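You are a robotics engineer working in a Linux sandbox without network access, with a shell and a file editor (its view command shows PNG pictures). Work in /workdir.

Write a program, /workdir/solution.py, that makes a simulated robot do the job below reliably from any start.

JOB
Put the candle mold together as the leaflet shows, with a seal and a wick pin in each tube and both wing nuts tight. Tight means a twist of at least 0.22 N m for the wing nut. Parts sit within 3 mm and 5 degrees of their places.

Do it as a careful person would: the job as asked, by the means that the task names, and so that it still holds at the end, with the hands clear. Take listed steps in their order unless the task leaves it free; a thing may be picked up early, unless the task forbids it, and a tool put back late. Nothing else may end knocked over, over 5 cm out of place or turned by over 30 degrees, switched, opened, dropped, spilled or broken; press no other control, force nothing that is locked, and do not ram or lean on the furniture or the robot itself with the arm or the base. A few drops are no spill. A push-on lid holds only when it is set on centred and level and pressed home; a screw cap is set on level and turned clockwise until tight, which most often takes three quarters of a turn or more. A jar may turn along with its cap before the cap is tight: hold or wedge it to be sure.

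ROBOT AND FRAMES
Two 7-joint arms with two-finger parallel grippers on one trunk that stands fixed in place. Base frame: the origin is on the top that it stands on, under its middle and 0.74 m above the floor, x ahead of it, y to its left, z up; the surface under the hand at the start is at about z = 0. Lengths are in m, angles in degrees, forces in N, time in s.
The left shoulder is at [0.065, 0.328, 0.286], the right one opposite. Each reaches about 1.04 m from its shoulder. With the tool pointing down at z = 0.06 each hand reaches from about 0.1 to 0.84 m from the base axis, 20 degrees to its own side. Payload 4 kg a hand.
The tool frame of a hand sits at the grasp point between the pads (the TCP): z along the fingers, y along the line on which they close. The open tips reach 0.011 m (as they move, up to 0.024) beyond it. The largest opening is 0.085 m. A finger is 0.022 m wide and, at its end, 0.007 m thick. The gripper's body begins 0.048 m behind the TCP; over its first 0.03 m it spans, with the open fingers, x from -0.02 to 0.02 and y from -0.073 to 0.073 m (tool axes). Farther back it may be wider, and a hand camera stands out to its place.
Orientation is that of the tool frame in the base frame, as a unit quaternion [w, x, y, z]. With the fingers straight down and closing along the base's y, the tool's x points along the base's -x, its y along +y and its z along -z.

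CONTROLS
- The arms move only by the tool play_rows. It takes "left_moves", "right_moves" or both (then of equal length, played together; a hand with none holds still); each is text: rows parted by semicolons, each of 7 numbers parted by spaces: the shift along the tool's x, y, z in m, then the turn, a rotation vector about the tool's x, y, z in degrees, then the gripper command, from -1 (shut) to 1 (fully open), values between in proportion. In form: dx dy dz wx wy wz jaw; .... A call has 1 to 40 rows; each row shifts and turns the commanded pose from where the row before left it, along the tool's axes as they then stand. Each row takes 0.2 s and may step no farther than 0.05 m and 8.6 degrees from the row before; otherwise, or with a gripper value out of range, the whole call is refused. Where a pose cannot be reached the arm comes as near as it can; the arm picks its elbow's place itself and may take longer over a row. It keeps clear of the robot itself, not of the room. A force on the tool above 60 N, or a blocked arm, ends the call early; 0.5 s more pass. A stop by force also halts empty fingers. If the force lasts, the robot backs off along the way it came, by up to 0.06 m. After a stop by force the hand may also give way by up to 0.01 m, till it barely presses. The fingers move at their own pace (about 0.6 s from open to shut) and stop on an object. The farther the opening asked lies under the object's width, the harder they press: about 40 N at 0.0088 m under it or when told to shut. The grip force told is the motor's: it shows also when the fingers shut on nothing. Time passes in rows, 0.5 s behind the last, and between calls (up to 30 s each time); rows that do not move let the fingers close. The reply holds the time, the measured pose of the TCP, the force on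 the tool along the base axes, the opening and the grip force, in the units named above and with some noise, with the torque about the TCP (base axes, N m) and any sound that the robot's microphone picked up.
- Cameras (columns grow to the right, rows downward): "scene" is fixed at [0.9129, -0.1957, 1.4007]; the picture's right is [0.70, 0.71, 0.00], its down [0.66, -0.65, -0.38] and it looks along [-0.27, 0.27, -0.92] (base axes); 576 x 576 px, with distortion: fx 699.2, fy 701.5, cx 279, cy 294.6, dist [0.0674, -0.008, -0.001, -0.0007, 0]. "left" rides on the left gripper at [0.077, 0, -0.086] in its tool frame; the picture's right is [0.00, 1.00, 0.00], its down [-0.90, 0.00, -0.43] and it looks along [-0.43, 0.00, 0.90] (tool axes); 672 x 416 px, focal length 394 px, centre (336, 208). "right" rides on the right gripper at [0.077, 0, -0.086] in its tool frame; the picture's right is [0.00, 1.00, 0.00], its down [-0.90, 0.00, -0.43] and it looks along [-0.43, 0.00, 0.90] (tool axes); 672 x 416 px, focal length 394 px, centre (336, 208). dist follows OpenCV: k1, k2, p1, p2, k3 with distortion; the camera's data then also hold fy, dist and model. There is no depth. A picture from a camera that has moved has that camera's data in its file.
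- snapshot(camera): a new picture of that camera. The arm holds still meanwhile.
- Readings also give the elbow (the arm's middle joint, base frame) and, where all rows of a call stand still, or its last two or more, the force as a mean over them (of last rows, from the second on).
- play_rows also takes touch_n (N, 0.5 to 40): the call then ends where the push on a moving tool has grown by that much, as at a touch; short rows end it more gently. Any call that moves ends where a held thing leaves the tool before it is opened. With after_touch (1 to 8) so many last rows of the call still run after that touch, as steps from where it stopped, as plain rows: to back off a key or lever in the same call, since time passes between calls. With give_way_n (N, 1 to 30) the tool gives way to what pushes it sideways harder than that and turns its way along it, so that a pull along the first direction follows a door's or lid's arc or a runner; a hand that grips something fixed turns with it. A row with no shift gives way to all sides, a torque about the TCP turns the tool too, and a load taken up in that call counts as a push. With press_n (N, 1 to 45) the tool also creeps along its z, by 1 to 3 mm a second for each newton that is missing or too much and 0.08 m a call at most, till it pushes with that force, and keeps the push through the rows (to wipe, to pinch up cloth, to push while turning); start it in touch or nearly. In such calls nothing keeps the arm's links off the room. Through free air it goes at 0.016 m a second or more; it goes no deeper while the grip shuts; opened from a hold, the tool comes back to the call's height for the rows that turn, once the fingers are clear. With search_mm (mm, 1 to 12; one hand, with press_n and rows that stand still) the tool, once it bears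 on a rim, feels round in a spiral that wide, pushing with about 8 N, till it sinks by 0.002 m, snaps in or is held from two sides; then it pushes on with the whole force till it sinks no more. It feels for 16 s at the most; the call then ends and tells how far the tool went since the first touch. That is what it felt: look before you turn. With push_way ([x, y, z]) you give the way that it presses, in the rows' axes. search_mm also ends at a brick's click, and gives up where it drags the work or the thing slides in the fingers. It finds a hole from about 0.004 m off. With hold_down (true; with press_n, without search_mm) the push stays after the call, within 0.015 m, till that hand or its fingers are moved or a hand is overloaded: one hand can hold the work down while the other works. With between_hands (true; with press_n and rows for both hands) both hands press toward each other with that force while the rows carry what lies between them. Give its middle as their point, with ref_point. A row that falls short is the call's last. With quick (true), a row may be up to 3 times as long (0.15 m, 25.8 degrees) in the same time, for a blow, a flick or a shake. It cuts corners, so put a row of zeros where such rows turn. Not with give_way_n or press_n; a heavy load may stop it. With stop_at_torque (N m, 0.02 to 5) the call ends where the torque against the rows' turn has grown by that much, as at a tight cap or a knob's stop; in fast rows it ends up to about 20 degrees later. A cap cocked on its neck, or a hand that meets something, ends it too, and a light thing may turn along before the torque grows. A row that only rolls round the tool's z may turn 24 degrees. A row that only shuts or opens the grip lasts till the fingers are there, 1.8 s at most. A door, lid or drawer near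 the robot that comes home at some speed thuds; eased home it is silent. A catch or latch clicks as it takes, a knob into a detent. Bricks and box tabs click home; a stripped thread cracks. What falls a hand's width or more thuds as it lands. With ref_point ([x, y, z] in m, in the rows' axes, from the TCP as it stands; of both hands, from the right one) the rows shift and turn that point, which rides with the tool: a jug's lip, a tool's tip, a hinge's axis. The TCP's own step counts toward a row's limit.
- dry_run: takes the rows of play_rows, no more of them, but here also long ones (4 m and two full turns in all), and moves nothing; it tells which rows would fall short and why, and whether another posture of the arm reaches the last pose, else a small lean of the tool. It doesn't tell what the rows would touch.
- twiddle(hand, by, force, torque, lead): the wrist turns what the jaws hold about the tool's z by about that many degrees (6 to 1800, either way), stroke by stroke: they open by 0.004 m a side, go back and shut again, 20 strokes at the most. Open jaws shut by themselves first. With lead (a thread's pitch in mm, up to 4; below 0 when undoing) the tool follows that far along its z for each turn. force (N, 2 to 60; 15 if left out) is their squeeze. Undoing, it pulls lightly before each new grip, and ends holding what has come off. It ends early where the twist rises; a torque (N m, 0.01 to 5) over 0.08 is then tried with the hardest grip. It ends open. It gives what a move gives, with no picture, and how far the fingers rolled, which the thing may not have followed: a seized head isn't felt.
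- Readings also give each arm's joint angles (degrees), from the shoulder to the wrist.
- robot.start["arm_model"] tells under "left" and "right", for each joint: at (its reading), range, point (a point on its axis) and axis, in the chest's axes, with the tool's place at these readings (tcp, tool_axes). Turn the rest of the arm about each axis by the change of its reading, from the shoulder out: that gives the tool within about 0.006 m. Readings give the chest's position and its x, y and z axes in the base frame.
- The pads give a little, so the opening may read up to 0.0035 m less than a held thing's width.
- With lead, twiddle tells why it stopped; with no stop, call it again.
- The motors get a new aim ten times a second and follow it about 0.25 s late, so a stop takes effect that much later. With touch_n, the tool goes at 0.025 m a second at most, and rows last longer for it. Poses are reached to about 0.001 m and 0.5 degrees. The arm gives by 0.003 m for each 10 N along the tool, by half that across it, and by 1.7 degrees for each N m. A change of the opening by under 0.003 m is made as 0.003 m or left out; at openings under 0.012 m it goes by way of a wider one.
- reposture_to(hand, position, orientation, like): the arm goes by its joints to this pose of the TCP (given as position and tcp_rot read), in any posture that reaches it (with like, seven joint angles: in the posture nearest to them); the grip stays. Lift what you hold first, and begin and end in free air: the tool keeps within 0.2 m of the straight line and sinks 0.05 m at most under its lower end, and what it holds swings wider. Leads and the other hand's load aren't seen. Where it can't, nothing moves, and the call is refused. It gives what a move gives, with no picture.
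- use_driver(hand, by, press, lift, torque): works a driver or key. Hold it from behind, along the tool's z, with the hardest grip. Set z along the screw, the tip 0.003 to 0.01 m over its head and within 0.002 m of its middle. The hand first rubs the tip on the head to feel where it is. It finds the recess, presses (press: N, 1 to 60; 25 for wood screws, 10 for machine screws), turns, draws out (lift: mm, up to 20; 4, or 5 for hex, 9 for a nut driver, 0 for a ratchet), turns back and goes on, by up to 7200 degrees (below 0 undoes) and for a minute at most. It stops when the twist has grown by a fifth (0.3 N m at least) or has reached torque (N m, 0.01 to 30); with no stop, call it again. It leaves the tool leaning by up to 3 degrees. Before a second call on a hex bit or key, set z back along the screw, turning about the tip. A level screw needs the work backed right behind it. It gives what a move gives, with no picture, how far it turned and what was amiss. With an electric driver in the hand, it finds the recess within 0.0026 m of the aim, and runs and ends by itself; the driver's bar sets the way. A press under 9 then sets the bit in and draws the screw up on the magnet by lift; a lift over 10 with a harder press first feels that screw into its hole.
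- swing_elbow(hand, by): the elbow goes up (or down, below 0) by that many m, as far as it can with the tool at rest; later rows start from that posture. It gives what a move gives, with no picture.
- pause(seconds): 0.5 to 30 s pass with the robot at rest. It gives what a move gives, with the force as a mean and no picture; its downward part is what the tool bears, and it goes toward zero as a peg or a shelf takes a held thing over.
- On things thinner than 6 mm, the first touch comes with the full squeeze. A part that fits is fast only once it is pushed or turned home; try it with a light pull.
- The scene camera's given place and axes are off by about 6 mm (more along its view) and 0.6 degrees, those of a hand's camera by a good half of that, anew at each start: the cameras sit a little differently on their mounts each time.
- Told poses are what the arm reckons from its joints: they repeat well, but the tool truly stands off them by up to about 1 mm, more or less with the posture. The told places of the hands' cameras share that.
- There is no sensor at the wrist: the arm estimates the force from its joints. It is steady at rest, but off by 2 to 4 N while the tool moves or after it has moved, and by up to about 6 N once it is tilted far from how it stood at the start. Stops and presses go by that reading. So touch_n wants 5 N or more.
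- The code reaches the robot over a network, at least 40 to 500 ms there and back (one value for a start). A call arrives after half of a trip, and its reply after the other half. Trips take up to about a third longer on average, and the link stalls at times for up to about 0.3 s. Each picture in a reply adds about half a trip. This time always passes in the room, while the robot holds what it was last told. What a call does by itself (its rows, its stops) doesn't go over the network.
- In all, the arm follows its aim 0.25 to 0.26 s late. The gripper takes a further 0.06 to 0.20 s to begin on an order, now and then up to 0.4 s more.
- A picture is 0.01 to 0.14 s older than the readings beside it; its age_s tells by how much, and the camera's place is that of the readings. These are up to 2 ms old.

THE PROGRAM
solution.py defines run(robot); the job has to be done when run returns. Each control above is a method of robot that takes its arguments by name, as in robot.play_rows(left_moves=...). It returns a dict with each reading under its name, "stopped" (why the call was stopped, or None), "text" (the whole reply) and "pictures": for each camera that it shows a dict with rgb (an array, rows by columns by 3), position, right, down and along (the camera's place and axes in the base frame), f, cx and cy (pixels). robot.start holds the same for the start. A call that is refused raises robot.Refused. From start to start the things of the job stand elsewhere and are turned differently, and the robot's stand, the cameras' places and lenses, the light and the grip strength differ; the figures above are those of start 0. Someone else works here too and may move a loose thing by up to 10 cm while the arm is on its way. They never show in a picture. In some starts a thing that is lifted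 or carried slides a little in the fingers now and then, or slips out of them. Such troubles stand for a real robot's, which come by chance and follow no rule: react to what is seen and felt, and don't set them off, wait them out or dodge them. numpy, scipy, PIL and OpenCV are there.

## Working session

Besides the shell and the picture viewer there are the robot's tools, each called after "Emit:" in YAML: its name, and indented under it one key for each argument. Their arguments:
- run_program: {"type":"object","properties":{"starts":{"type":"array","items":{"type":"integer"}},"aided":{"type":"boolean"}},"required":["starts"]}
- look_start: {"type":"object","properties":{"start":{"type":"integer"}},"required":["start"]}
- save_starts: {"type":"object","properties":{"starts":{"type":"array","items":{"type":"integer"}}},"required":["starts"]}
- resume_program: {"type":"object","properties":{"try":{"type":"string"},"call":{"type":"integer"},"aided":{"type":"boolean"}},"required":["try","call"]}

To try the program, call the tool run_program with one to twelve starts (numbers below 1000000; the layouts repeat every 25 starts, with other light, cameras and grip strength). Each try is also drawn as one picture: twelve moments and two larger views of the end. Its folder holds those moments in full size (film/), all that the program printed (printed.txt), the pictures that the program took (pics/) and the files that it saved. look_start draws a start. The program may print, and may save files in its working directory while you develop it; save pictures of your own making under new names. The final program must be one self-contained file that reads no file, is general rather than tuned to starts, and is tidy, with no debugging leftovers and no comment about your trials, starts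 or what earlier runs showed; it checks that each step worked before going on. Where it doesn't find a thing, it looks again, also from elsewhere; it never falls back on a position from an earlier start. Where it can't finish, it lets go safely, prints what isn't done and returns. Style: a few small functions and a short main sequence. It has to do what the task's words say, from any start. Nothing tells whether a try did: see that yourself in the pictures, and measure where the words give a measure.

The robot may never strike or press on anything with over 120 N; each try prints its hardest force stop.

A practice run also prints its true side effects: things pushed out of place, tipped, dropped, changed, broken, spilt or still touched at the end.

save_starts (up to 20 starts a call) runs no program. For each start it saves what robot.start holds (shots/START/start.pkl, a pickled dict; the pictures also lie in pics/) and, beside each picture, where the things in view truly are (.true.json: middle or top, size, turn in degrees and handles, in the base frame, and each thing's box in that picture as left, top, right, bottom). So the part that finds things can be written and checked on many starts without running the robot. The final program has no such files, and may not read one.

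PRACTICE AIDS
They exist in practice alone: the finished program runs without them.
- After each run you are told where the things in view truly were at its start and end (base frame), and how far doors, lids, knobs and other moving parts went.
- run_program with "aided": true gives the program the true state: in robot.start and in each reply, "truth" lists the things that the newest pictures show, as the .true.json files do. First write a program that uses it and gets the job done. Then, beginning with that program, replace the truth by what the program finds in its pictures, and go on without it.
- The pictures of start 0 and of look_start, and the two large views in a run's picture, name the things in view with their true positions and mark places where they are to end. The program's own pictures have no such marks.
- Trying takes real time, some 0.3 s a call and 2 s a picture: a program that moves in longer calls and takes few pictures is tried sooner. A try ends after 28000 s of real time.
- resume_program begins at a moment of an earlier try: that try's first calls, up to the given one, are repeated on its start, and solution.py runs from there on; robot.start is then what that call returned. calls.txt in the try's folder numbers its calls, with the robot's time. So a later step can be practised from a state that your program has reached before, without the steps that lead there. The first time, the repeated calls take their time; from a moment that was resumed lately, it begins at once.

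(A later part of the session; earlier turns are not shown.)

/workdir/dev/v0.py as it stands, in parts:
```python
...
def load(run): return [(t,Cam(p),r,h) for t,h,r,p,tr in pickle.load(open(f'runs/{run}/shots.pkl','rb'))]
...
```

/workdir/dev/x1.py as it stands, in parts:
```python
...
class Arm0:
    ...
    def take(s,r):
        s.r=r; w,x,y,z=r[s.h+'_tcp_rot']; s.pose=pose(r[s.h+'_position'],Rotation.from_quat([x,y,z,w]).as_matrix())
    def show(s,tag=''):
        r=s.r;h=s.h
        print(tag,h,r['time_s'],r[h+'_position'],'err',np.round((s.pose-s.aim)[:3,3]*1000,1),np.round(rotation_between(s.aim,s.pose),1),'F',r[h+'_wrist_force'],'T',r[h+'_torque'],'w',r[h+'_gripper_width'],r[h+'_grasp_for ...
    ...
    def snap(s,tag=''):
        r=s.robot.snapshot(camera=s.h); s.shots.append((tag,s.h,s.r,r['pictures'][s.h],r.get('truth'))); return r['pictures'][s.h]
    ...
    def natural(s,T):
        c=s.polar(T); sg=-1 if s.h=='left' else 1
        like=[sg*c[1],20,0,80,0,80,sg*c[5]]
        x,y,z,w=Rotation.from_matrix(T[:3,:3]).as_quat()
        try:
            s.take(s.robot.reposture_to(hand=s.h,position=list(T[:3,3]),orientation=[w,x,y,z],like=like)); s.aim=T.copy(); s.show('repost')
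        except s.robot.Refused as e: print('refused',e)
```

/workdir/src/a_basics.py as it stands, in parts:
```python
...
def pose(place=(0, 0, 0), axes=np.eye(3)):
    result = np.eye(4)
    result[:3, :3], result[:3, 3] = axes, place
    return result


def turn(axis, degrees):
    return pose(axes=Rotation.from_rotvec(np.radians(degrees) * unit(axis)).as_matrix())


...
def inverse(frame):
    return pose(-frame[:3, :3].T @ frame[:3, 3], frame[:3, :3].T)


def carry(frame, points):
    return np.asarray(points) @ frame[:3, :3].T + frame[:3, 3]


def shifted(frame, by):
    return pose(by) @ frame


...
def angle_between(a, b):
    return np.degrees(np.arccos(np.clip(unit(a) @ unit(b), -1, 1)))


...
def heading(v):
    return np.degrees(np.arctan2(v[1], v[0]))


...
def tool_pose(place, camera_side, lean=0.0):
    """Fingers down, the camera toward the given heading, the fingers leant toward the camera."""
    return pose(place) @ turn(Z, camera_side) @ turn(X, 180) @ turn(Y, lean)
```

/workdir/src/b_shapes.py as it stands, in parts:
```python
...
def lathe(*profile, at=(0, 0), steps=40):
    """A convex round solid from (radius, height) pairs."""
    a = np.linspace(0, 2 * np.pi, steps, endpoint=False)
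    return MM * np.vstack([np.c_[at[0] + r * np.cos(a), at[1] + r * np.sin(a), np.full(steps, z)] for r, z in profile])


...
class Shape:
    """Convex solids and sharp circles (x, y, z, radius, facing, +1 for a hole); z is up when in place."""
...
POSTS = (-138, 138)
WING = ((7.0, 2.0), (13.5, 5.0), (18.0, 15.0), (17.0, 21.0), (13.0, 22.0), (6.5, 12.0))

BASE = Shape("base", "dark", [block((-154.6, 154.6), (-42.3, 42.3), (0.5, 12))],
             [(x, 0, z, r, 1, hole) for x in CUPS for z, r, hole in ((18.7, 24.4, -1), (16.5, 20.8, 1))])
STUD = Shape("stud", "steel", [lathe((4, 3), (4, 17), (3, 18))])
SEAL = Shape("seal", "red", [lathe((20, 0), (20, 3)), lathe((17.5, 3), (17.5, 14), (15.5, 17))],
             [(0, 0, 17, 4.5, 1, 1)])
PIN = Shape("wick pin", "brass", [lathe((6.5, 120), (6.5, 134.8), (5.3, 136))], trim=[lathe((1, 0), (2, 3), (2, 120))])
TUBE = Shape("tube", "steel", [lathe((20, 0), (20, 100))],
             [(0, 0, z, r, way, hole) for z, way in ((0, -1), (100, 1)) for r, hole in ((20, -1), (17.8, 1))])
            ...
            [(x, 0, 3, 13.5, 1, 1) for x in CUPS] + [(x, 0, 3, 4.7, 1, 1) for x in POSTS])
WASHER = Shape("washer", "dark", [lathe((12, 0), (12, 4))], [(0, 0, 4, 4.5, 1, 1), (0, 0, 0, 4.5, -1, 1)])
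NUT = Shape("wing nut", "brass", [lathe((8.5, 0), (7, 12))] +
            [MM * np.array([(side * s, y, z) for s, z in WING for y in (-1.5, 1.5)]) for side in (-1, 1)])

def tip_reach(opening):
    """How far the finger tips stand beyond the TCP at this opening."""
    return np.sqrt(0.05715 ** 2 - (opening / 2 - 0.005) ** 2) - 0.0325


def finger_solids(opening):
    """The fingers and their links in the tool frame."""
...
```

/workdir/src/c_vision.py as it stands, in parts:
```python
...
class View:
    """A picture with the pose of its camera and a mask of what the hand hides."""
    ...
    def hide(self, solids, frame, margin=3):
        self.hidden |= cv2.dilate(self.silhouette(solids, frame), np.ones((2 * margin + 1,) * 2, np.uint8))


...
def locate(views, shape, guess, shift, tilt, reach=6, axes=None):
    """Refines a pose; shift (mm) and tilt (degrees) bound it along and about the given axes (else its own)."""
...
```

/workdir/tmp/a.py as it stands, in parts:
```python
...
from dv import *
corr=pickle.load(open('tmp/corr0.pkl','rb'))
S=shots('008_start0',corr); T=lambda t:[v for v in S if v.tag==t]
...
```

```bash
cd /workdir && cat src/c_vision.py dev/x1.py dev/dv.py tmp/mont.py; cat solution.py | tail -80
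```

```text
# ---------------------------------------------------------------- pictures

def colour_masks(rgb):
    """Sorts the pixels by the ratios of their channels, which shading leaves nearly alone."""
    smooth = cv2.GaussianBlur(rgb, (0, 0), 0.7) + 4
    rg, gb = np.log(smooth[..., 0] / smooth[..., 1]), np.log(smooth[..., 1] / smooth[..., 2])
    light = smooth.mean(axis=2)
    red = (rg > 0.5) & (rg - gb > 0.28)
    brass = (gb - rg > 0.38) & (gb > 0.45) & (rg < 0.22 + 0.2 * gb)
    green = (rg < -0.07) & (gb - rg > 0.2)
    grey = ~green & (gb < 0.19) & (rg < 0.16)
    copper = ~red & ~brass & (rg > 0.34) & (gb > 0.5)
    return {"red": red, "brass": brass, "green": green, "copper": copper, "grey": grey,
            "dark": grey & (light < 100), "white": grey & (light > 130), "black": light < 55,
            "wood": ~(red | brass | green | grey | copper) & (light > 85)}


def camera_frame(picture):
    axes = np.column_stack([picture["right"], picture["down"], picture["along"]])
    return pose(picture["position"], Rotation.from_matrix(axes).as_matrix())


class View:
    """A picture with the pose of its camera and a mask of what the hand hides."""

    def __init__(self, picture, tint=1.0, correction=np.eye(4)):
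        self.rgb = (picture["rgb"] * tint).astype(np.float32)
        self.masks = colour_masks(self.rgb)
        self.told = camera_frame(picture)
        self.frame = self.told @ correction
        self.focal = np.array([picture["f"], picture.get("fy", picture["f"])], float)
        self.centre = np.array([picture["cx"], picture["cy"]], float)
        self.lens = np.append(np.asarray(picture.get("dist", ()), float), np.zeros(5))[:5]
        self.hidden = np.zeros(self.rgb.shape[:2], np.uint8)

    @property
    def eye(self):
        return self.frame[:3, 3]

    def bend(self, flat):
        if not self.lens.any():
            return flat
        k1, k2, p1, p2, k3 = self.lens
        x, y = flat[..., 0], flat[..., 1]
        r2 = np.minimum(x * x + y * y, 2.0)
        gain = 1 + r2 * (k1 + r2 * (k2 + r2 * k3))
        return np.stack([x * gain + 2 * p1 * x * y + p2 * (r2 + 2 * x * x),
                         y * gain + p1 * (r2 + 2 * y * y) + 2 * p2 * x * y], axis=-1)

    def pixels(self, points):
        local = (points - self.eye) @ self.frame[:3, :3]
        return self.centre + self.focal * self.bend(local[..., :2] / np.maximum(local[..., 2:], 0.005))

    def on_level(self, pixel, height):
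        """The point at this height that the pixel shows."""
        flat = seen = (np.asarray(pixel, float) - self.centre) / self.focal
        for _ in range(5):
            flat = flat + seen - self.bend(flat)
        ray = self.frame[:3, :3] @ np.append(flat, 1)
        return self.eye + ray * (height - self.eye[2]) / min(ray[2], -1e-3)

    def scale(self, point):
        """Pixels to the metre at this point."""
        return self.focal[0] / max((point - self.eye) @ self.frame[:3, 2], 0.02)

    def sample(self, image, pixels):
        spots = pixels.reshape(len(pixels), -1, 2).astype(np.float32)
        values = cv2.remap(image.astype(np.float32, copy=False), spots, None, cv2.INTER_LINEAR)
        return values.reshape(pixels.shape[:-1] + image.shape[2:])

    def shows(self, pixels):
        size = np.array(self.hidden.shape[::-1])
        spots = np.clip(np.round(pixels), 0, size - 1).astype(int)
        return np.all((pixels > 3) & (pixels < size - 4), axis=-1) & (self.hidden[spots[..., 1], spots[..., 0]] == 0)

    def silhouette(self, solids, frame):
        mask = np.zeros_like(self.hidden)
        for solid in solids:
            hull = cv2.convexHull(np.int32(np.clip(self.pixels(carry(frame, solid)), -4000, 4000) * 8))
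            cv2.fillConvexPoly(mask, hull, 1, shift=3)
        return mask

    def hide(self, solids, frame, margin=3):
        self.hidden |= cv2.dilate(self.silhouette(solids, frame), np.ones((2 * margin + 1,) * 2, np.uint8))


def hull_points(view, solid, frame):
    """Evenly spaced points on a solid's outline, their outward normals, and the outline in pixels."""
    pixels = view.pixels(carry(frame, solid))
    order = cv2.convexHull(pixels.astype(np.float32), returnPoints=False).ravel()
    order = np.append(order, order[0])
    sides = np.diff(pixels[order], axis=0)
    lengths = np.linalg.norm(sides, axis=1) + 1e-9
    normals = np.c_[sides[:, 1], -sides[:, 0]] / lengths[:, None]
    marks = np.append(0, np.cumsum(lengths))
    count = int(np.clip(marks[-1] / 2.5, 16, 160))
    along = (np.arange(count) + 0.5) * marks[-1] / count
    k = np.searchsorted(marks, along) - 1
    part = ((along - marks[k]) / lengths[k])[:, None]
    return solid[order[k]] * (1 - part) + solid[order[k + 1]] * part, normals[k], (pixels[order[:-1]], normals)


def contour(view, shape, frame):
    """Points of the shape that show as edges, their normals in the picture, and which lie on its outline."""
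    hulls = [hull_points(view, solid, frame) for solid in shape.solids]
    found = []
    for own, (points, normals, _) in enumerate(hulls):
        pixels, free = view.pixels(carry(frame, points)), np.ones(len(points), bool)
        for other, (_, _, (corners, outward)) in enumerate(hulls):
            if other != own:
                free &= (pixels @ outward.T - (corners * outward).sum(axis=1)).max(axis=1) > 0.3 * np.sign(own - other)
        found.append((points[free], normals[free], np.ones(free.sum(), bool)))
    eye = carry(inverse(frame), view.eye)
    for x, y, z, radius, facing, hole in shape.circles:
        centre = MM * np.array([x, y, z])
        if facing * unit(eye - centre)[2] > 0.2:
            steps = int(np.clip(2.5 * radius * MM * view.scale(carry(frame, centre)), 12, 80))
            points = lathe((radius, z), at=(x, y), steps=steps)
            pixels = view.pixels(carry(frame, points))
            tangents = np.roll(pixels, -1, axis=0) - np.roll(pixels, 1, axis=0)
            normals = hole * facing * np.c_[tangents[:, 1], -tangents[:, 0]]
            found.append((points, normals / (np.linalg.norm(normals, axis=1)[:, None] + 1e-9), np.zeros(steps, bool)))
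    points, normals, outer = (np.concatenate(column) for column in zip(*found))
    shown = view.shows(view.pixels(carry(frame, points)))
    return points[shown], normals[shown], outer[shown]


def nearest_edges(view, shape, pixels, normals, outer, reach):
    """For each point: the offset along its normal to the likeliest edge, and that edge's weight."""
    offsets = np.arange(-reach - 1.5, reach + 1.6, 0.5)
    lines = pixels[:, None] + offsets[:, None] * normals[:, None]
    aside = np.c_[-normals[:, 1], normals[:, 0]][:, None]
    profile = sum(view.sample(view.rgb, lines + k * aside) for k in (-1, 0, 1)) / 3
    step = profile[:, 3:] - profile[:, :-3]
    strength, offsets = np.linalg.norm(step, axis=2), (offsets[3:] + offsets[:-3]) / 2
    score = np.sqrt(strength) * np.exp(-0.25 * (offsets / reach) ** 2)
    gate = np.ones_like(score)
    if shape.colour in view.masks:
        spots = pixels[:, None] + offsets[:, None] * normals[:, None]
        inside, outside = (view.sample(view.masks[shape.colour], spots + k * normals[:, None]) for k in (-2, 2.5))
        gate[outer] = (0.25 + 0.75 * inside * (1 - 0.7 * outside))[outer]
    gate[~outer] = np.where(step.sum(axis=2) < 0, 1, 0.25)[~outer] if shape is not PAN else 1
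    peaks = (strength[:, 1:-1] >= strength[:, 2:]) & (strength[:, 1:-1] > strength[:, :-2])
    rows, k = np.arange(len(pixels)), ((score * gate)[:, 1:-1] * peaks).argmax(axis=1) + 1
    before, at, after = (strength[rows, k + d] for d in (-1, 0, 1))
    fine = np.clip(0.25 * (before - after) / np.minimum(before - 2 * at + after, -1e-6), -0.25, 0.25)
    return offsets[k] + fine, peaks[rows, k - 1] * gate[rows, k] * np.clip((at - 8) / 16, 0, 1)


def adjust(sights, spread, reach):
    """Finds the numbers that bring the outlines onto the pictures' edges.

    sights are (view, shape, numbers -> pose); spread says how far from zero each number is expected.
    Returns the numbers and the share of the outlines that lies on edges.
    """
    numbers, spread, share = np.zeros(len(spread)), np.maximum(spread, 1e-7), 0.0
    for width in [max(reach * 0.6 ** k, 2.0) for k in range(int(np.log(max(reach, 2) / 2) / 0.51) + 4)]:
        slopes, gaps, hits = [np.diag(1 / spread)], [-numbers / spread], []
        for view, shape, place in sights:
            points, normals, outer = contour(view, shape, place(numbers))
            if len(points) < 6:
                continue
            pixels = view.pixels(carry(place(numbers), points))
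            offsets, weights = nearest_edges(view, shape, pixels, normals, outer, width)
            hits.append(weights * (abs(offsets) < 1.2))
            weights = np.sqrt(weights) / (1 + (2 * offsets / width) ** 2) / (0.5 * width)
            moved = [view.pixels(carry(place(numbers + step), points)) - pixels for step in 1e-6 * np.eye(len(spread))]
            slopes.append(np.einsum("kij,ij,i->ik", moved, normals, weights) / 1e-6)
            gaps.append(offsets * weights)
        if not hits:
            return numbers, 0.0
        numbers = numbers + np.linalg.lstsq(np.vstack(slopes), np.concatenate(gaps), rcond=None)[0]
        share = np.concatenate(hits).mean()
    return numbers, share


def locate(views, shape, guess, shift, tilt, reach=6, axes=None):
    """Refines a pose; shift (mm) and tilt (degrees) bound it along and about the given axes (else its own)."""
    pivot = pose(carry(guess, shape.solids[0].mean(axis=0)), (guess if axes is None else axes)[:3, :3])
    rest = inverse(pivot) @ guess

    def place(numbers):
        return pivot @ nudge(numbers) @ rest

    spread = np.append(MM * np.broadcast_to(shift, 3), np.radians(np.broadcast_to(tilt, 3)))
    numbers, share = adjust([(view, shape, place) for view in views], spread, reach)
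    return place(numbers), share
import time, pickle
np.set_printoptions(precision=4,suppress=True,linewidth=160)
class Arm0:
    def __init__(s,robot,h,shots):
        s.robot=robot; s.h=h; s.shots=shots; s.jaw=1; s.take(robot.start); s.aim=s.pose.copy()
        s.sh=np.array([0.06,0.33 if h=='left' else -0.33,0.286])
    def take(s,r):
        s.r=r; w,x,y,z=r[s.h+'_tcp_rot']; s.pose=pose(r[s.h+'_position'],Rotation.from_quat([x,y,z,w]).as_matrix())
    def show(s,tag=''):
        r=s.r;h=s.h
        print(tag,h,r['time_s'],r[h+'_position'],'err',np.round((s.pose-s.aim)[:3,3]*1000,1),np.round(rotation_between(s.aim,s.pose),1),'F',r[h+'_wrist_force'],'T',r[h+'_torque'],'w',r[h+'_gripper_width'],r[h+'_grasp_force'],'q',r[h+'_joint angles'],'e',r[h+'_elbow'],r['stopped'])
    def rows(s,poses,step=0.04):
        out=[];a=s.aim
        for b in poses:
            rv=rotation_between(a,b); d=b[:3,3]-a[:3,3]
            n=int(max(1,np.ceil(np.linalg.norm(d)/step),np.ceil(np.linalg.norm(rv)/8)))
            R=a[:3,:3]
            for i in range(n):
                out.append(' '.join('%.6f'%v for v in [*(R.T@d/n),*(rv/n),s.jaw])); R=R@Rotation.from_rotvec(rv/n,degrees=True).as_matrix()
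            a=b
        return out
    def go(s,*poses,jaw=None,step=0.04,tag='go',extra=0,**k):
        if jaw is not None: s.jaw=jaw
        rows=s.rows(poses,step)+['0 0 0 0 0 0 %f'%s.jaw]*extra
        for i in range(0,len(rows),40):
            s.take(s.robot.play_rows(**{s.h+'_moves':';'.join(rows[i:i+40])},**k))
            if s.r['stopped']: break
        s.aim=poses[-1].copy()
        if tag: s.show(tag)
        if s.r['stopped'] or 'press_n' in k or np.linalg.norm((s.pose-s.aim)[:3,3])>0.01: s.aim=s.pose.copy()
        return s.r
    def polar(s,T):
        d=T[:3,3]-s.sh; az=heading(d); L=turn(Z,-az)@pose(axes=T[:3,:3])
        sw=aligning(-Z,L[:3,2]); roll=heading((inverse(sw)@L)[:3,0])
        return np.array([np.hypot(d[0],d[1]),az,T[2,3],*Rotation.from_matrix(sw[:3,:3]).as_rotvec()[:2],roll])
    def unpolar(s,c):
        return pose([s.sh[0],s.sh[1],0])@turn(Z,c[1])@pose([c[0],0,c[2]])@nudge([0,0,0,c[3],c[4],0])@tool_pose([0,0,0],c[5])
    def travel(s,T,z=None,**k):
        a,b=s.aim,T
        pre=[];post=[]
        if z is not None:
            a=shifted(a,[0,0,max(0,z-a[2,3])]);b=shifted(b,[0,0,max(0,z-b[2,3])]);pre=[a];post=[T]
        ca,cb=s.polar(a),s.polar(b)
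        n=int(max(1,np.linalg.norm((a-b)[:3,3])/0.035,abs(ca[5]-cb[5]+ca[1]-cb[1])/7,np.degrees(np.linalg.norm((ca-cb)[3:5]))/6))
        return s.go(*pre,*[s.unpolar(ca+(cb-ca)*(i+1)/n) for i in range(n)],*post,**k)
    def snap(s,tag=''):
        r=s.robot.snapshot(camera=s.h); s.shots.append((tag,s.h,s.r,r['pictures'][s.h],r.get('truth'))); return r['pictures'][s.h]
    def look(s,pt,dist,side,lean,tag='',z=None):
        R=tool_pose([0,0,0],side,lean)
        s.travel(shifted(R,np.array(pt)-R[:3,:3]@(dist*np.array([-0.43,0,0.903])+[0.077,0,-0.086])),z); return s.snap(tag)
    def natural(s,T):
        c=s.polar(T); sg=-1 if s.h=='left' else 1
        like=[sg*c[1],20,0,80,0,80,sg*c[5]]
        x,y,z,w=Rotation.from_matrix(T[:3,:3]).as_quat()
        try:
            s.take(s.robot.reposture_to(hand=s.h,position=list(T[:3,3]),orientation=[w,x,y,z],like=like)); s.aim=T.copy(); s.show('repost')
        except s.robot.Refused as e: print('refused',e)
import sys,pickle,json,os,glob
sys.path.insert(0,'/workdir/dev')
def load_src(*names):
    g={'__name__':'sol'}
    import types; m=types.ModuleType('sol'); sys.modules['sol']=m
    for f in sorted(glob.glob('/workdir/src/*.py')):
        if not names or os.path.basename(f)[0] in names: exec(compile(open(f).read(),f,'exec'),m.__dict__)
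    return m
sol=load_src(*os.environ.get('SRC','').split()); globals().update({k:v for k,v in sol.__dict__.items() if not k.startswith('__')})
np.set_printoptions(precision=4,suppress=True,linewidth=160)
def toolpose(r,h):
    w,x,y,z=r[h+'_tcp_rot']; return pose(r[h+'_position'],Rotation.from_quat([x,y,z,w]).as_matrix())
def shots(run,corr=None):
    out=[]
    for t,h,r,p,tr in pickle.load(open(f'/workdir/runs/{run}/shots.pkl','rb')):
        v=View(p,correction=np.eye(4) if not corr else corr[h]); v.tag=t; v.h=h; v.r=r; v.truth=tr; v.tool=toolpose(r,h)
        v.hide(finger_solids(r[h+'_gripper_width']),v.tool); out.append(v)
    return out
def overlay(v,items,k=4,size=400,centre=None,mask=False):
    if centre is None: centre=v.pixels(carry(items[0][1],items[0][0].solids[0].mean(0)))
    if np.isscalar(size): size=(size,size)
    o=np.array(size)/2-np.array(centre)*k
    rgb=v.rgb.clip(0,255).astype(np.uint8).copy()
    if mask: rgb[v.hidden>0,2]=160
    im=cv2.warpAffine(rgb,np.float32([[k,0,o[0]],[0,k,o[1]]]),tuple(size),flags=cv2.INTER_CUBIC)
    for sh,F in items:
        P,n,outer=contour(v,sh,F)
        for u in v.pixels(carry(F,P))*k+o:
            cv2.circle(im,(int(u[0]*16),int(u[1]*16)),12 if k>1.5 else 6,(0,255,255),-1,cv2.LINE_AA,4)
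    return im
def grid(ims,cols,f='/workdir/tmp/o.png'):
    h=max(i.shape[0] for i in ims); w=max(i.shape[1] for i in ims); rows=(len(ims)+cols-1)//cols
    W=np.zeros((rows*h,cols*w,3),np.uint8)
    for k,i in enumerate(ims): W[k//cols*h:k//cols*h+i.shape[0],k%cols*w:k%cols*w+i.shape[1]]=i
    cv2.imwrite(f,W[...,::-1])
def label(im,t): cv2.putText(im,t,(3,14),0,.45,(255,255,0),1,cv2.LINE_AA); return im
def rect(v,F,a,b,ra,rb,k=10,g=2,lab=2):
    s=np.arange(ra[0],ra[1],1/k); t=np.arange(rb[0],rb[1],1/k)
    P=carry(F,MM*(s[None,:,None]*a+t[:,None,None]*b))
    im=cv2.remap(v.rgb.clip(0,255).astype(np.uint8),v.pixels(P).astype(np.float32),None,cv2.INTER_CUBIC); ov=im.copy()
    for q in range(-400,400,g):
        x=int(round((q-ra[0])*k)); y=int(round((q-rb[0])*k))
        cv2.line(ov,(x,0),(x,9999),(0,255,255),1); cv2.line(ov,(0,y),(9999,y),(0,255,255),1)
    im=cv2.addWeighted(im,.75,ov,.25,0)
    for q in range(-400,400,g*lab):
        x=int(round((q-ra[0])*k)); y=int(round((q-rb[0])*k))
        cv2.putText(im,str(q),(x+1,12),0,.4,(255,0,255),1); cv2.putText(im,str(q),(1,y-1),0,.4,(255,0,255),1)
    return im
def desc(F): return 'p %s tilt %.1f toward %.0f yaw %.1f'%(np.round(F[:3,3]*1000,1),angle_between(F[:3,2],Z),heading(F[:3,2]),heading(F[:3,0]))
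import sys,glob
from PIL import Image, ImageDraw
def mont(files,out,cols=3,crop=None,scale=1):
    ims=[Image.open(f).convert('RGB') for f in files]
    if crop: ims=[i.crop(crop) for i in ims]
    ims=[i.resize((int(i.width*scale),int(i.height*scale)),Image.BICUBIC) for i in ims]
    w=max(i.width for i in ims);h=max(i.height for i in ims)
    W=Image.new('RGB',(w*cols,h*((len(ims)+cols-1)//cols)))
    for k,(i,f) in enumerate(zip(ims,files)):
        ImageDraw.Draw(i).text((2,2),f.split('/')[-1],fill=(255,255,0))
        W.paste(i,((k%cols)*w,(k//cols)*h))
    W.save(out)
if __name__=='__main__':
    import argparse
    a=argparse.ArgumentParser();a.add_argument('files',nargs='+');a.add_argument('-o',default='tmp/o.png');a.add_argument('-c',type=int,default=3);a.add_argument('-s',type=float,default=1);a.add_argument('--crop',default=None)
    a=a.parse_args()
    mont(a.files,a.o,a.c,tuple(map(int,a.crop.split(','))) if a.crop else None,a.s)
        s.robot=robot; s.h=h; s.shots=shots; s.jaw=1; s.take(robot.start); s.aim=s.pose.copy()
        s.sh=np.array([0.06,0.33 if h=='left' else -0.33,0.286])
    def take(s,r):
        s.r=r; w,x,y,z=r[s.h+'_tcp_rot']; s.pose=pose(r[s.h+'_position'],Rotation.from_quat([x,y,z,w]).as_matrix())
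    def show(s,tag=''):
        r=s.r;h=s.h
        print(tag,h,r['time_s'],r[h+'_position'],'err',np.round((s.pose-s.aim)[:3,3]*1000,1),np.round(rotation_between(s.aim,s.pose),1),'F',r[h+'_wrist_force'],'T',r[h+'_torque'],'w',r[h+'_gripper_width'],r[h+'_grasp_force'],'q',r[h+'_joint angles'],'e',r[h+'_elbow'],r['stopped'])
    def rows(s,poses,step=0.04):
        out=[];a=s.aim
        for b in poses:
            rv=rotation_between(a,b); d=b[:3,3]-a[:3,3]
            n=int(max(1,np.ceil(np.linalg.norm(d)/step),np.ceil(np.linalg.norm(rv)/8)))
            R=a[:3,:3]
            for i in range(n):
                out.append(' '.join('%.6f'%v for v in [*(R.T@d/n),*(rv/n),s.jaw])); R=R@Rotation.from_rotvec(rv/n,degrees=True).as_matrix()
            a=b
        return out
    def go(s,*poses,jaw=None,step=0.04,tag='go',extra=0,**k):
        if jaw is not None: s.jaw=jaw
        rows=s.rows(poses,step)+['0 0 0 0 0 0 %f'%s.jaw]*extra
        for i in range(0,len(rows),40):
            s.take(s.robot.play_rows(**{s.h+'_moves':';'.join(rows[i:i+40])},**k))
            if s.r['stopped']: break
        s.aim=poses[-1].copy()
        if tag: s.show(tag)
        if s.r['stopped'] or 'press_n' in k or np.linalg.norm((s.pose-s.aim)[:3,3])>0.01: s.aim=s.pose.copy()
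        return s.r
    def polar(s,T):
        d=T[:3,3]-s.sh; az=heading(d); L=turn(Z,-az)@pose(axes=T[:3,:3])
        sw=aligning(-Z,L[:3,2]); roll=heading((inverse(sw)@L)[:3,0])
        return np.array([np.hypot(d[0],d[1]),az,T[2,3],*Rotation.from_matrix(sw[:3,:3]).as_rotvec()[:2],roll])
    def unpolar(s,c):
        return pose([s.sh[0],s.sh[1],0])@turn(Z,c[1])@pose([c[0],0,c[2]])@nudge([0,0,0,c[3],c[4],0])@tool_pose([0,0,0],c[5])
    def travel(s,T,z=None,**k):
        a,b=s.aim,T
        pre=[];post=[]
        if z is not None:
            a=shifted(a,[0,0,max(0,z-a[2,3])]);b=shifted(b,[0,0,max(0,z-b[2,3])]);pre=[a];post=[T]
        ca,cb=s.polar(a),s.polar(b)
        n=int(max(1,np.linalg.norm((a-b)[:3,3])/0.035,abs(ca[5]-cb[5]+ca[1]-cb[1])/7,np.degrees(np.linalg.norm((ca-cb)[3:5]))/6))
        return s.go(*pre,*[s.unpolar(ca+(cb-ca)*(i+1)/n) for i in range(n)],*post,**k)
    def snap(s,tag=''):
        r=s.robot.snapshot(camera=s.h); s.shots.append((tag,s.h,s.r,r['pictures'][s.h],r.get('truth'))); return r['pictures'][s.h]
    def look(s,pt,dist,side,lean,tag='',z=None):
        R=tool_pose([0,0,0],side,lean)
        s.travel(shifted(R,np.array(pt)-R[:3,:3]@(dist*np.array([-0.43,0,0.903])+[0.077,0,-0.086])),z); return s.snap(tag)
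    def natural(s,T):
        c=s.polar(T); sg=-1 if s.h=='left' else 1
        like=[sg*c[1],20,0,80,0,80,sg*c[5]]
        x,y,z,w=Rotation.from_matrix(T[:3,:3]).as_quat()
        try:
            s.take(s.robot.reposture_to(hand=s.h,position=list(T[:3,3]),orientation=[w,x,y,z],like=like)); s.aim=T.copy(); s.show('repost')
        except s.robot.Refused as e: print('refused',e)
def run(robot):
    shots=[];L=Arm0(robot,'left',shots);R=Arm0(robot,'right',shots)
    R.go(shifted(R.aim,[0,0,0.36-R.aim[2,3]]));L.go(shifted(L.aim,[0,0,0.38-L.aim[2,3]]))
    R.natural(tool_pose([0.42,-0.35,0.38],90))
    L.natural(tool_pose([0.5,0.45,0.38],-90))
    u=np.array([0.613,0.79,0]);v=np.array([-0.79,0.613,0]);c=np.array([0.511,0.192,0.025])
    for s,t in[(232,0),(280,20),(322,25),(0,10),(52,0),(100,15)]: L.look(c,0.31,s,t,'base')
    L.look([0.60,0.12,0.02],0.26,322,25,'pan',0.25)
    L.look([0.60,0.12,0.02],0.26,322,-10,'pan',0.25)
    L.look([0.66,0.19,0.02],0.26,232,0,'pan',0.25)
    for s,t in[(232,0),(322,0),(322,25),(30,20)]: L.look([0.751,0.129,0.01],0.17,s,t if s!=232 else -15,'seal')
    L.travel(tool_pose([0.5,0.45,0.38],-90),0.25)
    for s,t in[(-60,0),(-10,20),(52,25),(100,10),(142,0),(190,0)]: R.look(c,0.31,s,t,'base')
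    R.travel(tool_pose([0.3,-0.2,0.3],190))
    for s,t in[(190,0),(140,-20),(100,15),(50,20),(0,0),(-50,15),(-90,-25)]: R.look([0.287,-0.194,0.007],0.16,s,t,'nut')
    R.look([0.362,-0.148,0.02],0.18,-70,-20,'washer')
    R.look([0.362,-0.148,0.02],0.18,-70,10,'washer')
    R.look([0.424,-0.01,0.13],0.17,322,-30,'pin',0.28)
    R.look([0.424,-0.01,0.13],0.17,20,0,'pin')
    R.look([0.424,-0.01,0.13],0.17,110,0,'pin')
    R.look(c-u*0.138+[0,0,0.11],0.17,110,0,'post')
    R.look(c-u*0.138+[0,0,0.11],0.17,20,0,'post')
    R.look(c-u*0.138+[0,0,0.11],0.17,322,-30,'post')
    R.look([0.226,-0.064,0.1],0.2,0,0,'tube',0.28)
    R.look([0.226,-0.064,0.1],0.2,120,-10,'tube',0.28)
    R.travel(tool_pose([0.42,-0.35,0.3],90))
    pickle.dump(shots,open('shots.pkl','wb'))
```

View /workdir/start0/pics/000_scene.png

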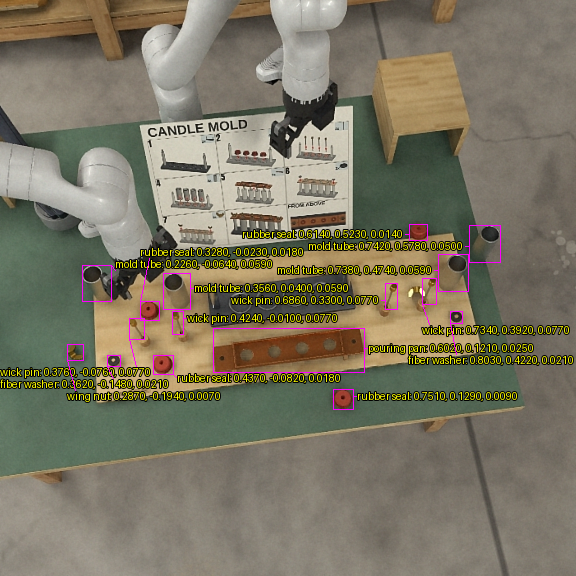

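View /workdir/tmp/leaf.png

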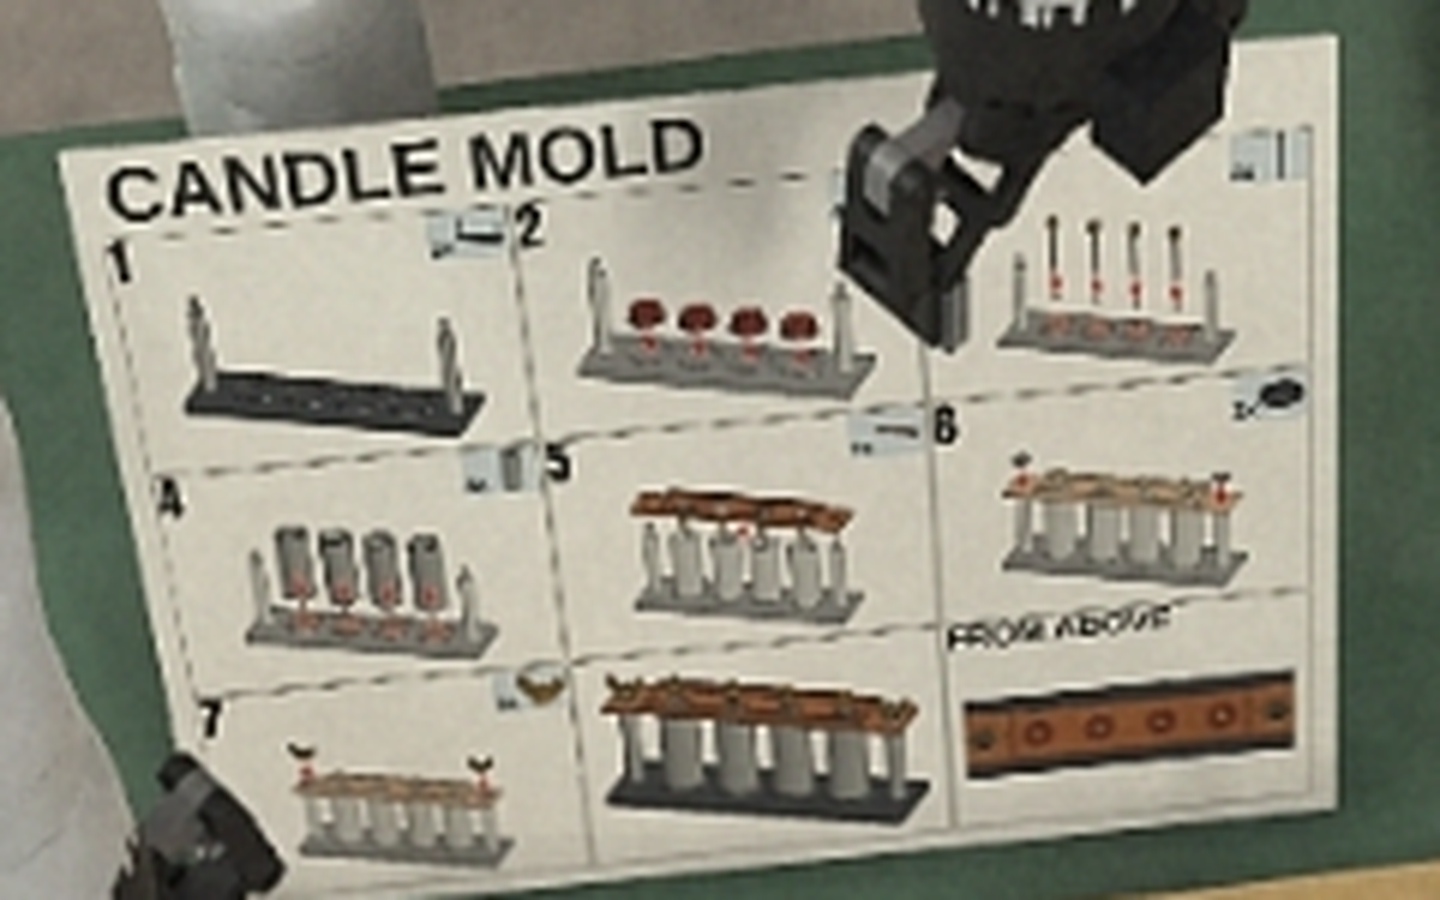

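```bash
cd /workdir && cat tmp/tab.py; ls shots/0 shots/0/pics; cat shots/0/pics/*scene.true.json | head -c 5000; cat runs/008_start0/calls.txt | head -20
```

```text
import json,glob,pickle,numpy as np,os
for s in sorted(int(x) for x in os.listdir('shots')):
    th={}
    for c in ['scene','left','right']:
        for t in json.load(open(f'shots/{s}/pics/000_{c}.true.json'))['things']:
            th[(t['name'],tuple(t['centre']))]=t
    d=pickle.load(open(f'shots/{s}/start.pkl','rb'))
    print('==',s,'L',d['left_position'],'R',d['right_position'],'cam',d['pictures']['scene']['position'],d['pictures']['scene']['f'],d['pictures']['scene']['rgb'].shape, d['pictures']['left']['rgb'].shape, d['pictures']['left']['f'])
    for k in sorted(th):
        t=th[k]
        if t['name'] in('mold tube','rubber seal') and t['tilt']<2 and s>3: continue
        if t['name'] in('wick pin','fiber washer') and t['tilt']<3 and s>3: continue
        print('  ',t['name'],t['centre'],t['size'],t['yaw'],t['tilt'],t['foot_top_z'],{a:b for a,b in t.items() if a not in('name','centre','size','yaw','tilt','foot_top_z','box')} or '')
shots/0:
pics
start.pkl

shots/0/pics:
000_left.json
000_left.png
000_left.true.json
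000_right.json
000_right.png
000_right.true.json
000_scene.json
000_scene.png
000_scene.true.json
{"time_s": 0.0, "things": [{"name": "mold tube", "centre": [0.356, 0.04, 0.059], "size": [0.04, 0.04, 0.1], "yaw": 52.0, "tilt": 0, "foot_top_z": [0.009, 0.109], "box": [163, 273, 190, 309]}, {"name": "rubber seal", "centre": [0.437, -0.082, 0.018], "size": [0.04, 0.04, 0.017], "yaw": 9.0, "tilt": 0, "foot_top_z": [0.009, 0.026], "box": [153, 355, 173, 374]}, {"name": "wick pin", "centre": [0.424, -0.01, 0.077], "size": [0.013, 0.013, 0.136], "yaw": 52.0, "tilt": 1, "foot_top_z": [0.009, 0.145], "box": [172, 311, 183, 334]}, {"name": "mold tube", "centre": [0.226, -0.064, 0.059], "size": [0.04, 0.04, 0.1], "yaw": -116.0, "tilt": 0, "foot_top_z": [0.009, 0.109], "box": [82, 265, 111, 301]}, {"name": "rubber seal", "centre": [0.328, -0.023, 0.018], "size": [0.04, 0.04, 0.017], "yaw": -26.0, "tilt": 0, "foot_top_z": [0.009, 0.026], "box": [140, 301, 159, 320]}, {"name": "wick pin", "centre": [0.376, -0.076, 0.077], "size": [0.013, 0.013, 0.136], "yaw": 52.0, "tilt": 1, "foot_top_z": [0.009, 0.145], "box": [129, 318, 144, 339]}, {"name": "mold tube", "centre": [0.742, 0.578, 0.05], "size": [0.04, 0.04, 0.1], "yaw": 23.0, "tilt": 0, "foot_top_z": [0.0, 0.1], "box": [469, 225, 500, 262]}, {"name": "rubber seal", "centre": [0.751, 0.129, 0.009], "size": [0.04, 0.04, 0.017], "yaw": -163.0, "tilt": 0, "foot_top_z": [0.0, 0.017], "box": [333, 389, 353, 409]}, {"name": "wick pin", "centre": [0.686, 0.33, 0.077], "size": [0.013, 0.013, 0.136], "yaw": 52.0, "tilt": 1, "foot_top_z": [0.009, 0.145], "box": [385, 283, 397, 309]}, {"name": "mold tube", "centre": [0.738, 0.474, 0.059], "size": [0.04, 0.04, 0.1], "yaw": -59.0, "tilt": 0, "foot_top_z": [0.009, 0.109], "box": [438, 254, 468, 291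]}, {"name": "rubber seal", "centre": [0.614, 0.523, 0.014], "size": [0.04, 0.04, 0.017], "yaw": 70.0, "tilt": 19, "foot_top_z": [-0.002, 0.03], "box": [409, 224, 427, 240]}, {"name": "wick pin", "centre": [0.734, 0.392, 0.077], "size": [0.013, 0.013, 0.136], "yaw": 52.0, "tilt": 1, "foot_top_z": [0.009, 0.145], "box": [422, 278, 436, 304]}, {"name": "pouring pan", "centre": [0.602, 0.121, 0.025], "size": [0.31, 0.054, 0.015], "yaw": 52.0, "tilt": 0, "foot_top_z": [0.017, 0.032], "box": [213, 328, 364, 372]}, {"name": "fiber washer", "centre": [0.362, -0.148, 0.021], "size": [0.024, 0.023, 0.004], "yaw": 52.0, "tilt": 0, "foot_top_z": [0.019, 0.023], "box": [107, 355, 120, 366]}, {"name": "fiber washer", "centre": [0.803, 0.422, 0.021], "size": [0.024, 0.023, 0.004], "yaw": 52.0, "tilt": 0, "foot_top_z": [0.019, 0.023], "box": [450, 311, 462, 323]}, {"name": "wing nut", "centre": [0.287, -0.194, 0.007], "size": [0.036, 0.017, 0.022], "yaw": 175.0, "tilt": 98, "foot_top_z": [-0.003, 0.017], "box": [67, 344, 83, 360]}]}1 1.2 s play_rows
2 2.0 s play_rows
3 5.0 s reposture_to
4 11.6 s reposture_to
5 14.8 s play_rows
6 15.0 s snapshot
7 18.9 s play_rows
8 19.0 s snapshot
9 20.9 s play_rows
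10 21.1 s snapshot
11 23.8 s play_rows
12 23.9 s snapshot
13 26.0 s play_rows
14 26.2 s snapshot
15 29.3 s play_rows
16 29.4 s snapshot
17 34.8 s play_rows
18 34.9 s snapshot
19 37.8 s play_rows
20 38.0 s snapshot
```

```bash
cd /workdir && python - <<'E'
import re
s=open('src/b_shapes.py').read()
s=s.replace('WING = ((7.0, 2.0), (13.5, 5.0), (18.0, 15.0), (17.0, 21.0), (13.0, 22.0), (6.5, 12.0))','WING = ((7.0, 2.6), (11.7, 4.2), (18.0, 12.1), (18.0, 20.8), (12.1, 21.8), (6.5, 11.2))')
s=s.replace('''STUD = Shape("stud", "steel", [lathe((4, 3), (4, 17), (3, 18))])''','''STUD = Shape("stud", "steel", [lathe((3.9, 3), (3.9, 16.5), (3, 17.5))])''')
s=s.replace('''SEAL = Shape("seal", "red", [lathe((20, 0), (20, 3)), lathe((17.5, 3), (17.5, 14), (15.5, 17))],
             [(0, 0, 17, 4.5, 1, 1)])''','''SEAL = Shape("seal", "red", [lathe((18.5, 0), (20, 1.5), (20, 3.2)), lathe((17.3, 3), (17.3, 14.6), (15, 17.5))],
             [(0, 0, 17.5, 4.4, 1, 1)])''')
s=s.replace('lathe((6.5, 120), (6.5, 134.8), (5.3, 136))','lathe((6.4, 121.3), (6.4, 134.3), (4.9, 136))').replace('(2, 3), (2, 120))','(2, 3), (2, 121.3))')
s=s.replace('[lathe((12, 0), (12, 4))], [(0, 0, 4, 4.5, 1, 1), (0, 0, 0, 4.5, -1, 1)]','[lathe((12, 0), (12, 3.5))], [(0, 0, 3.5, 4.7, 1, 1), (0, 0, 0, 4.7, -1, 1)]')
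s=s.replace('lathe((8.5, 0), (7, 12))','lathe((8.45, 0), (6.6, 11.1))').replace('for y in (-1.5, 1.5)','for y in (-1.4, 1.4)')
open('src/b_shapes.py','w').write(s)
import pickle,numpy as np
np.set_printoptions(precision=6,suppress=True)
print(pickle.load(open('tmp/corr0.pkl','rb')))
E
cat tmp/a.py
```

```text
{'left': array([[ 0.999998, -0.00097 ,  0.001659, -0.001649],
       [ 0.000975,  0.999996, -0.002548,  0.001282],
       [-0.001656,  0.002549,  0.999995,  0.003052],
       [ 0.      ,  0.      ,  0.      ,  1.      ]]), 'right': array([[ 0.999989, -0.001989, -0.004303, -0.004131],
       [ 0.002003,  0.999993,  0.003239,  0.00103 ],
       [ 0.004297, -0.003247,  0.999985, -0.006085],
       [ 0.      ,  0.      ,  0.      ,  1.      ]])}
import sys; sys.path.insert(0,'dev')
from dv import *
corr=pickle.load(open('tmp/corr0.pkl','rb'))
S=shots('008_start0',corr); T=lambda t:[v for v in S if v.tag==t]
B0=pose([.5108,.1921,.009])@turn(Z,52.25)
F=pose([.2856,-.2049,.0088])@turn(Z,174.9)@turn(X,98.2)
V=T('nut')
ims=[rect(v,F@pose([0,.0014,0]),X,-Z,(-21,21),(-25,4),12) for v in (V[2],V[3],V[4])]
print(F[:3,1])
P,s=locate(T('pan'),PAN,pose([.602,.121,.017])@turn(Z,52),4,(0,0,2)); print(desc(P),s,desc(inverse(B0)@P))
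ims+=[overlay(T('pan')[1],[(PAN,P)],k=3,size=(504,350),centre=T('pan')[1].pixels(carry(P,[.11,0,0]))),overlay(T('pan')[2],[(PAN,P)],k=2,size=(504,350),centre=T('pan')[2].pixels(carry(P,[.02,0,0]))),overlay(T('base')[2],[(BASE,B0)],k=3,size=(504,350),centre=T('base')[2].pixels(carry(B0,[.1,0,0])))]
grid(ims,3)
for s in sorted(int(x) for x in os.listdir('shots')):
    th={}
    for c in ['scene','left','right']:
        for t in json.load(open(f'shots/{s}/pics/000_{c}.true.json'))['things']: th[(t['name'],tuple(t['centre']))]=t
    W=np.array(sorted(k[1] for k in th if k[0]=='fiber washer'))
    if s==0: 
        for k in sorted(th):
            if k[0] in('fiber washer','wick pin'): print(k[0],carry(inverse(B0),k[1]))
    if len(W)<2: continue
    Fr=pose([*W.mean(0)[:2],0])@turn(Z,heading(W[1]-W[0]))@pose([0,.112,0])
    print(s,'base',np.round(Fr[:2,3],3),round(heading(Fr[:3,0])),' '.join('%s(%d,%d)'%(k[0].split()[-1][0].upper() if k[0]!='candle mold leaflet' else 'LEAF',*np.round(carry(inverse(Fr),k[1])[:2]*1000)) for k in sorted(th) if k[0] not in('fiber washer','wick pin')))
```

```bash
cd /workdir && cat > dev/x2.py <<'E'
CORR={'left': np.array([[ 0.999998, -0.00097 ,  0.001659, -0.001649],[ 0.000975,  0.999996, -0.002548,  0.001282],[-0.001656,  0.002549,  0.999995,  0.003052],[0,0,0,1]]), 'right': np.array([[ 0.999989, -0.001989, -0.004303, -0.004131],[ 0.002003,  0.999993,  0.003239,  0.00103 ],[ 0.004297, -0.003247,  0.999985, -0.006085],[0,0,0,1]])}
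B0=pose([.5108,.1921,.009])@turn(Z,52.25)
def desc(F): return 'p %s tilt %.1f toward %.0f yaw %.1f'%(np.round(F[:3,3]*1000,1),angle_between(F[:3,2],Z),heading(F[:3,2]),heading(F[:3,0]))
def jaw(w): return 2*w/0.085-1
class Arm1(Arm0):
    def go(s,*p,**k):
        s.aim=s.pose.copy(); return Arm0.go(s,*p,**k)
    def travel(s,*p,**k):
        s.aim=s.pose.copy(); return Arm0.travel(s,*p,**k)
    def view(s,tag=''):
        v=View(s.snap(tag),correction=CORR[s.h]); v.hide(finger_solids(s.r[s.h+'_gripper_width']),s.pose); return v
    def still(s,n=1,tag='still',**k):
        s.take(s.robot.play_rows(**{s.h+'_moves':';'.join(['0 0 0 0 0 0 %f'%s.jaw]*n)},**k)); s.show(tag); return s.r
    def grip(s,j):
        s.jaw=j; return s.still(1,'grip')
    def pick(s,shape,guess,side,h,w,opening,hover=0.19,lift=0.19,tilt=(0,0,0)):
        s.jaw=jaw(opening)
        s.travel(tool_pose([*guess[:2,3],hover],side),0.21)
        F,sh=locate([s.view('pre')],shape,guess,(5,5,0.3),tilt,8); print('found',shape.name,desc(F),sh)
        T=tool_pose(carry(F,[0,0,h+tip_reach(w)]),side)
        s.go(shifted(T,[0,0,0.03])); s.go(T,step=0.01); s.grip(-1)
        rel=inverse(s.pose)@F
        s.go(shifted(s.pose,[0,0,0.04]),step=0.01); s.go(shifted(s.pose,[0,0,lift-s.pose[2,3]]))
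        return s.inhand(shape,rel)
    def inhand(s,shape,rel):
        F,sh=locate([s.view('held')],shape,s.pose@rel,(2,1,2),(0.3,3,0.3),6,axes=s.pose); print('held',sh,desc(rel),'->',desc(inverse(s.pose)@F)); return inverse(s.pose)@F
    def base(s,shape,rel):
        v=s.view('target'); v.hide(shape.solids+shape.trim,s.pose@rel)
        B,sh=locate([v],BASE,B0,(2,2,0.2),(0,0,0.3),5); print('base',desc(B),sh); return B
def finish(shots): pickle.dump(shots,open('shots.pkl','wb'))
E
cat > dev/mk.sh <<'E'
#!/bin/bash
cat src/a_basics.py src/b_shapes.py src/c_vision.py dev/x1.py dev/x2.py - > solution.py
E
chmod +x dev/mk.sh
dev/mk.sh <<'E'
def run(robot):
    shots=[];L=Arm1(robot,'left',shots);R=Arm1(robot,'right',shots)
    try:
        R.go(shifted(R.aim,[0,0,0.36-R.aim[2,3]]));L.go(shifted(L.aim,[0,0,0.38-L.aim[2,3]]))
        R.natural(tool_pose([0.42,-0.25,0.38],0))
        L.natural(tool_pose([0.5,0.55,0.38],-90))
        rel=R.pick(SEAL,pose([.437,-.082,.009]),-38,0.008,0.0346,0.052)
        ring=[-.087,0,.012]
        R.travel(tool_pose([*carry(B0,ring)[:2],0.19],7),0.21)
        R.go(tool_pose([*carry(B0,ring)[:2],0.10],7))
        B=R.base(SEAL,rel)
        T=tool_pose([0,0,0],7); T=shifted(T,carry(B,ring)-(T@rel)[:3,3])
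        R.go(shifted(T,[0,0,0.025]));R.go(shifted(T,[0,0,0.010]),step=0.01);R.view('over')
        R.go(shifted(T,[0,0,-0.008]),step=0.005,touch_n=6); print(R.r['text']); print('T',desc(T))
        R.still(3)
        for f in (10,20,30):
            R.still(6,'press%d'%f,press_n=f); print(R.r['text'])
        R.view('pressed')
        R.go(shifted(R.pose,[0,0,0.008]),step=0.002); R.still(3,'pull'); R.view('pulled')
        R.go(shifted(T,[0,0,-0.008]),step=0.005,touch_n=6);R.still(6,'press',press_n=25)
        R.grip(jaw(0.046)); R.go(shifted(R.pose,[0,0,0.06])); v=R.view('placed')
        S,sh=locate([v],SEAL,B@pose(ring),2,(3,3,0)); print('seal',desc(inverse(B)@S),sh)
        rel=R.pick(PIN,pose([.424,-.010,.009]),-38,0.120,0.0128,0.035,hover=0.22,lift=0.33)
        R.travel(tool_pose([*carry(B0,ring)[:2],0.21],-38))
        rel=R.inhand(PIN,rel)
        T=tool_pose([0,0,0],-38); T=shifted(T,carry(S,[0,0,0])-(T@rel)[:3,3]); print('T',desc(T))
        R.go(shifted(T,[0,0,0.035]));R.go(shifted(T,[0,0,0.022]),step=0.01);R.view('over')
        R.go(shifted(T,[0,0,-0.008]),step=0.005,touch_n=6); print(R.r['text'])
        R.still(3);R.view('touched')
        for f in (10,15,20,30):
            R.still(6,'press%d'%f,press_n=f); print(R.r['text'])
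        R.view('pressed'); R.inhand(PIN,rel)
        R.grip(jaw(0.035)); R.go(shifted(R.pose,[0,0,0.06])); v=R.view('placed')
        P,sh=locate([v],PIN,S,2,(2,2,0)); print('pin',desc(inverse(B)@P),sh)
        rel=R.pick(TUBE,pose([.356,.040,.009]),52,0.075,0.04,0.06,hover=0.22,lift=0.29)
        R.travel(tool_pose([*carry(B0,ring)[:2],0.29],-38))
        rel=R.inhand(TUBE,rel)
        T=tool_pose([0,0,0],-38); T=shifted(T,carry(S,[0,0,0.003])-(T@rel)[:3,3]); print('T',desc(T))
        R.go(shifted(T,[0,0,0.15]));R.go(shifted(T,[0,0,0.04]));R.go(shifted(T,[0,0,0.02]),step=0.01);R.view('over')
        R.go(shifted(T,[0,0,-0.008]),step=0.005,touch_n=6); print(R.r['text'])
        R.still(3);R.view('touched')
        for f in (10,15,20,30):
            R.still(6,'press%d'%f,press_n=f); print(R.r['text'])
        R.view('pressed'); R.inhand(TUBE,rel)
        R.grip(jaw(0.06)); R.go(shifted(R.pose,[0,0,0.09])); v=R.view('placed')
        P,sh=locate([v],TUBE,S@pose([0,0,.003]),2,(2,2,0)); print('tube',desc(inverse(B)@P),sh)
    finally: finish(shots)
E
```

```text
(no output)
```

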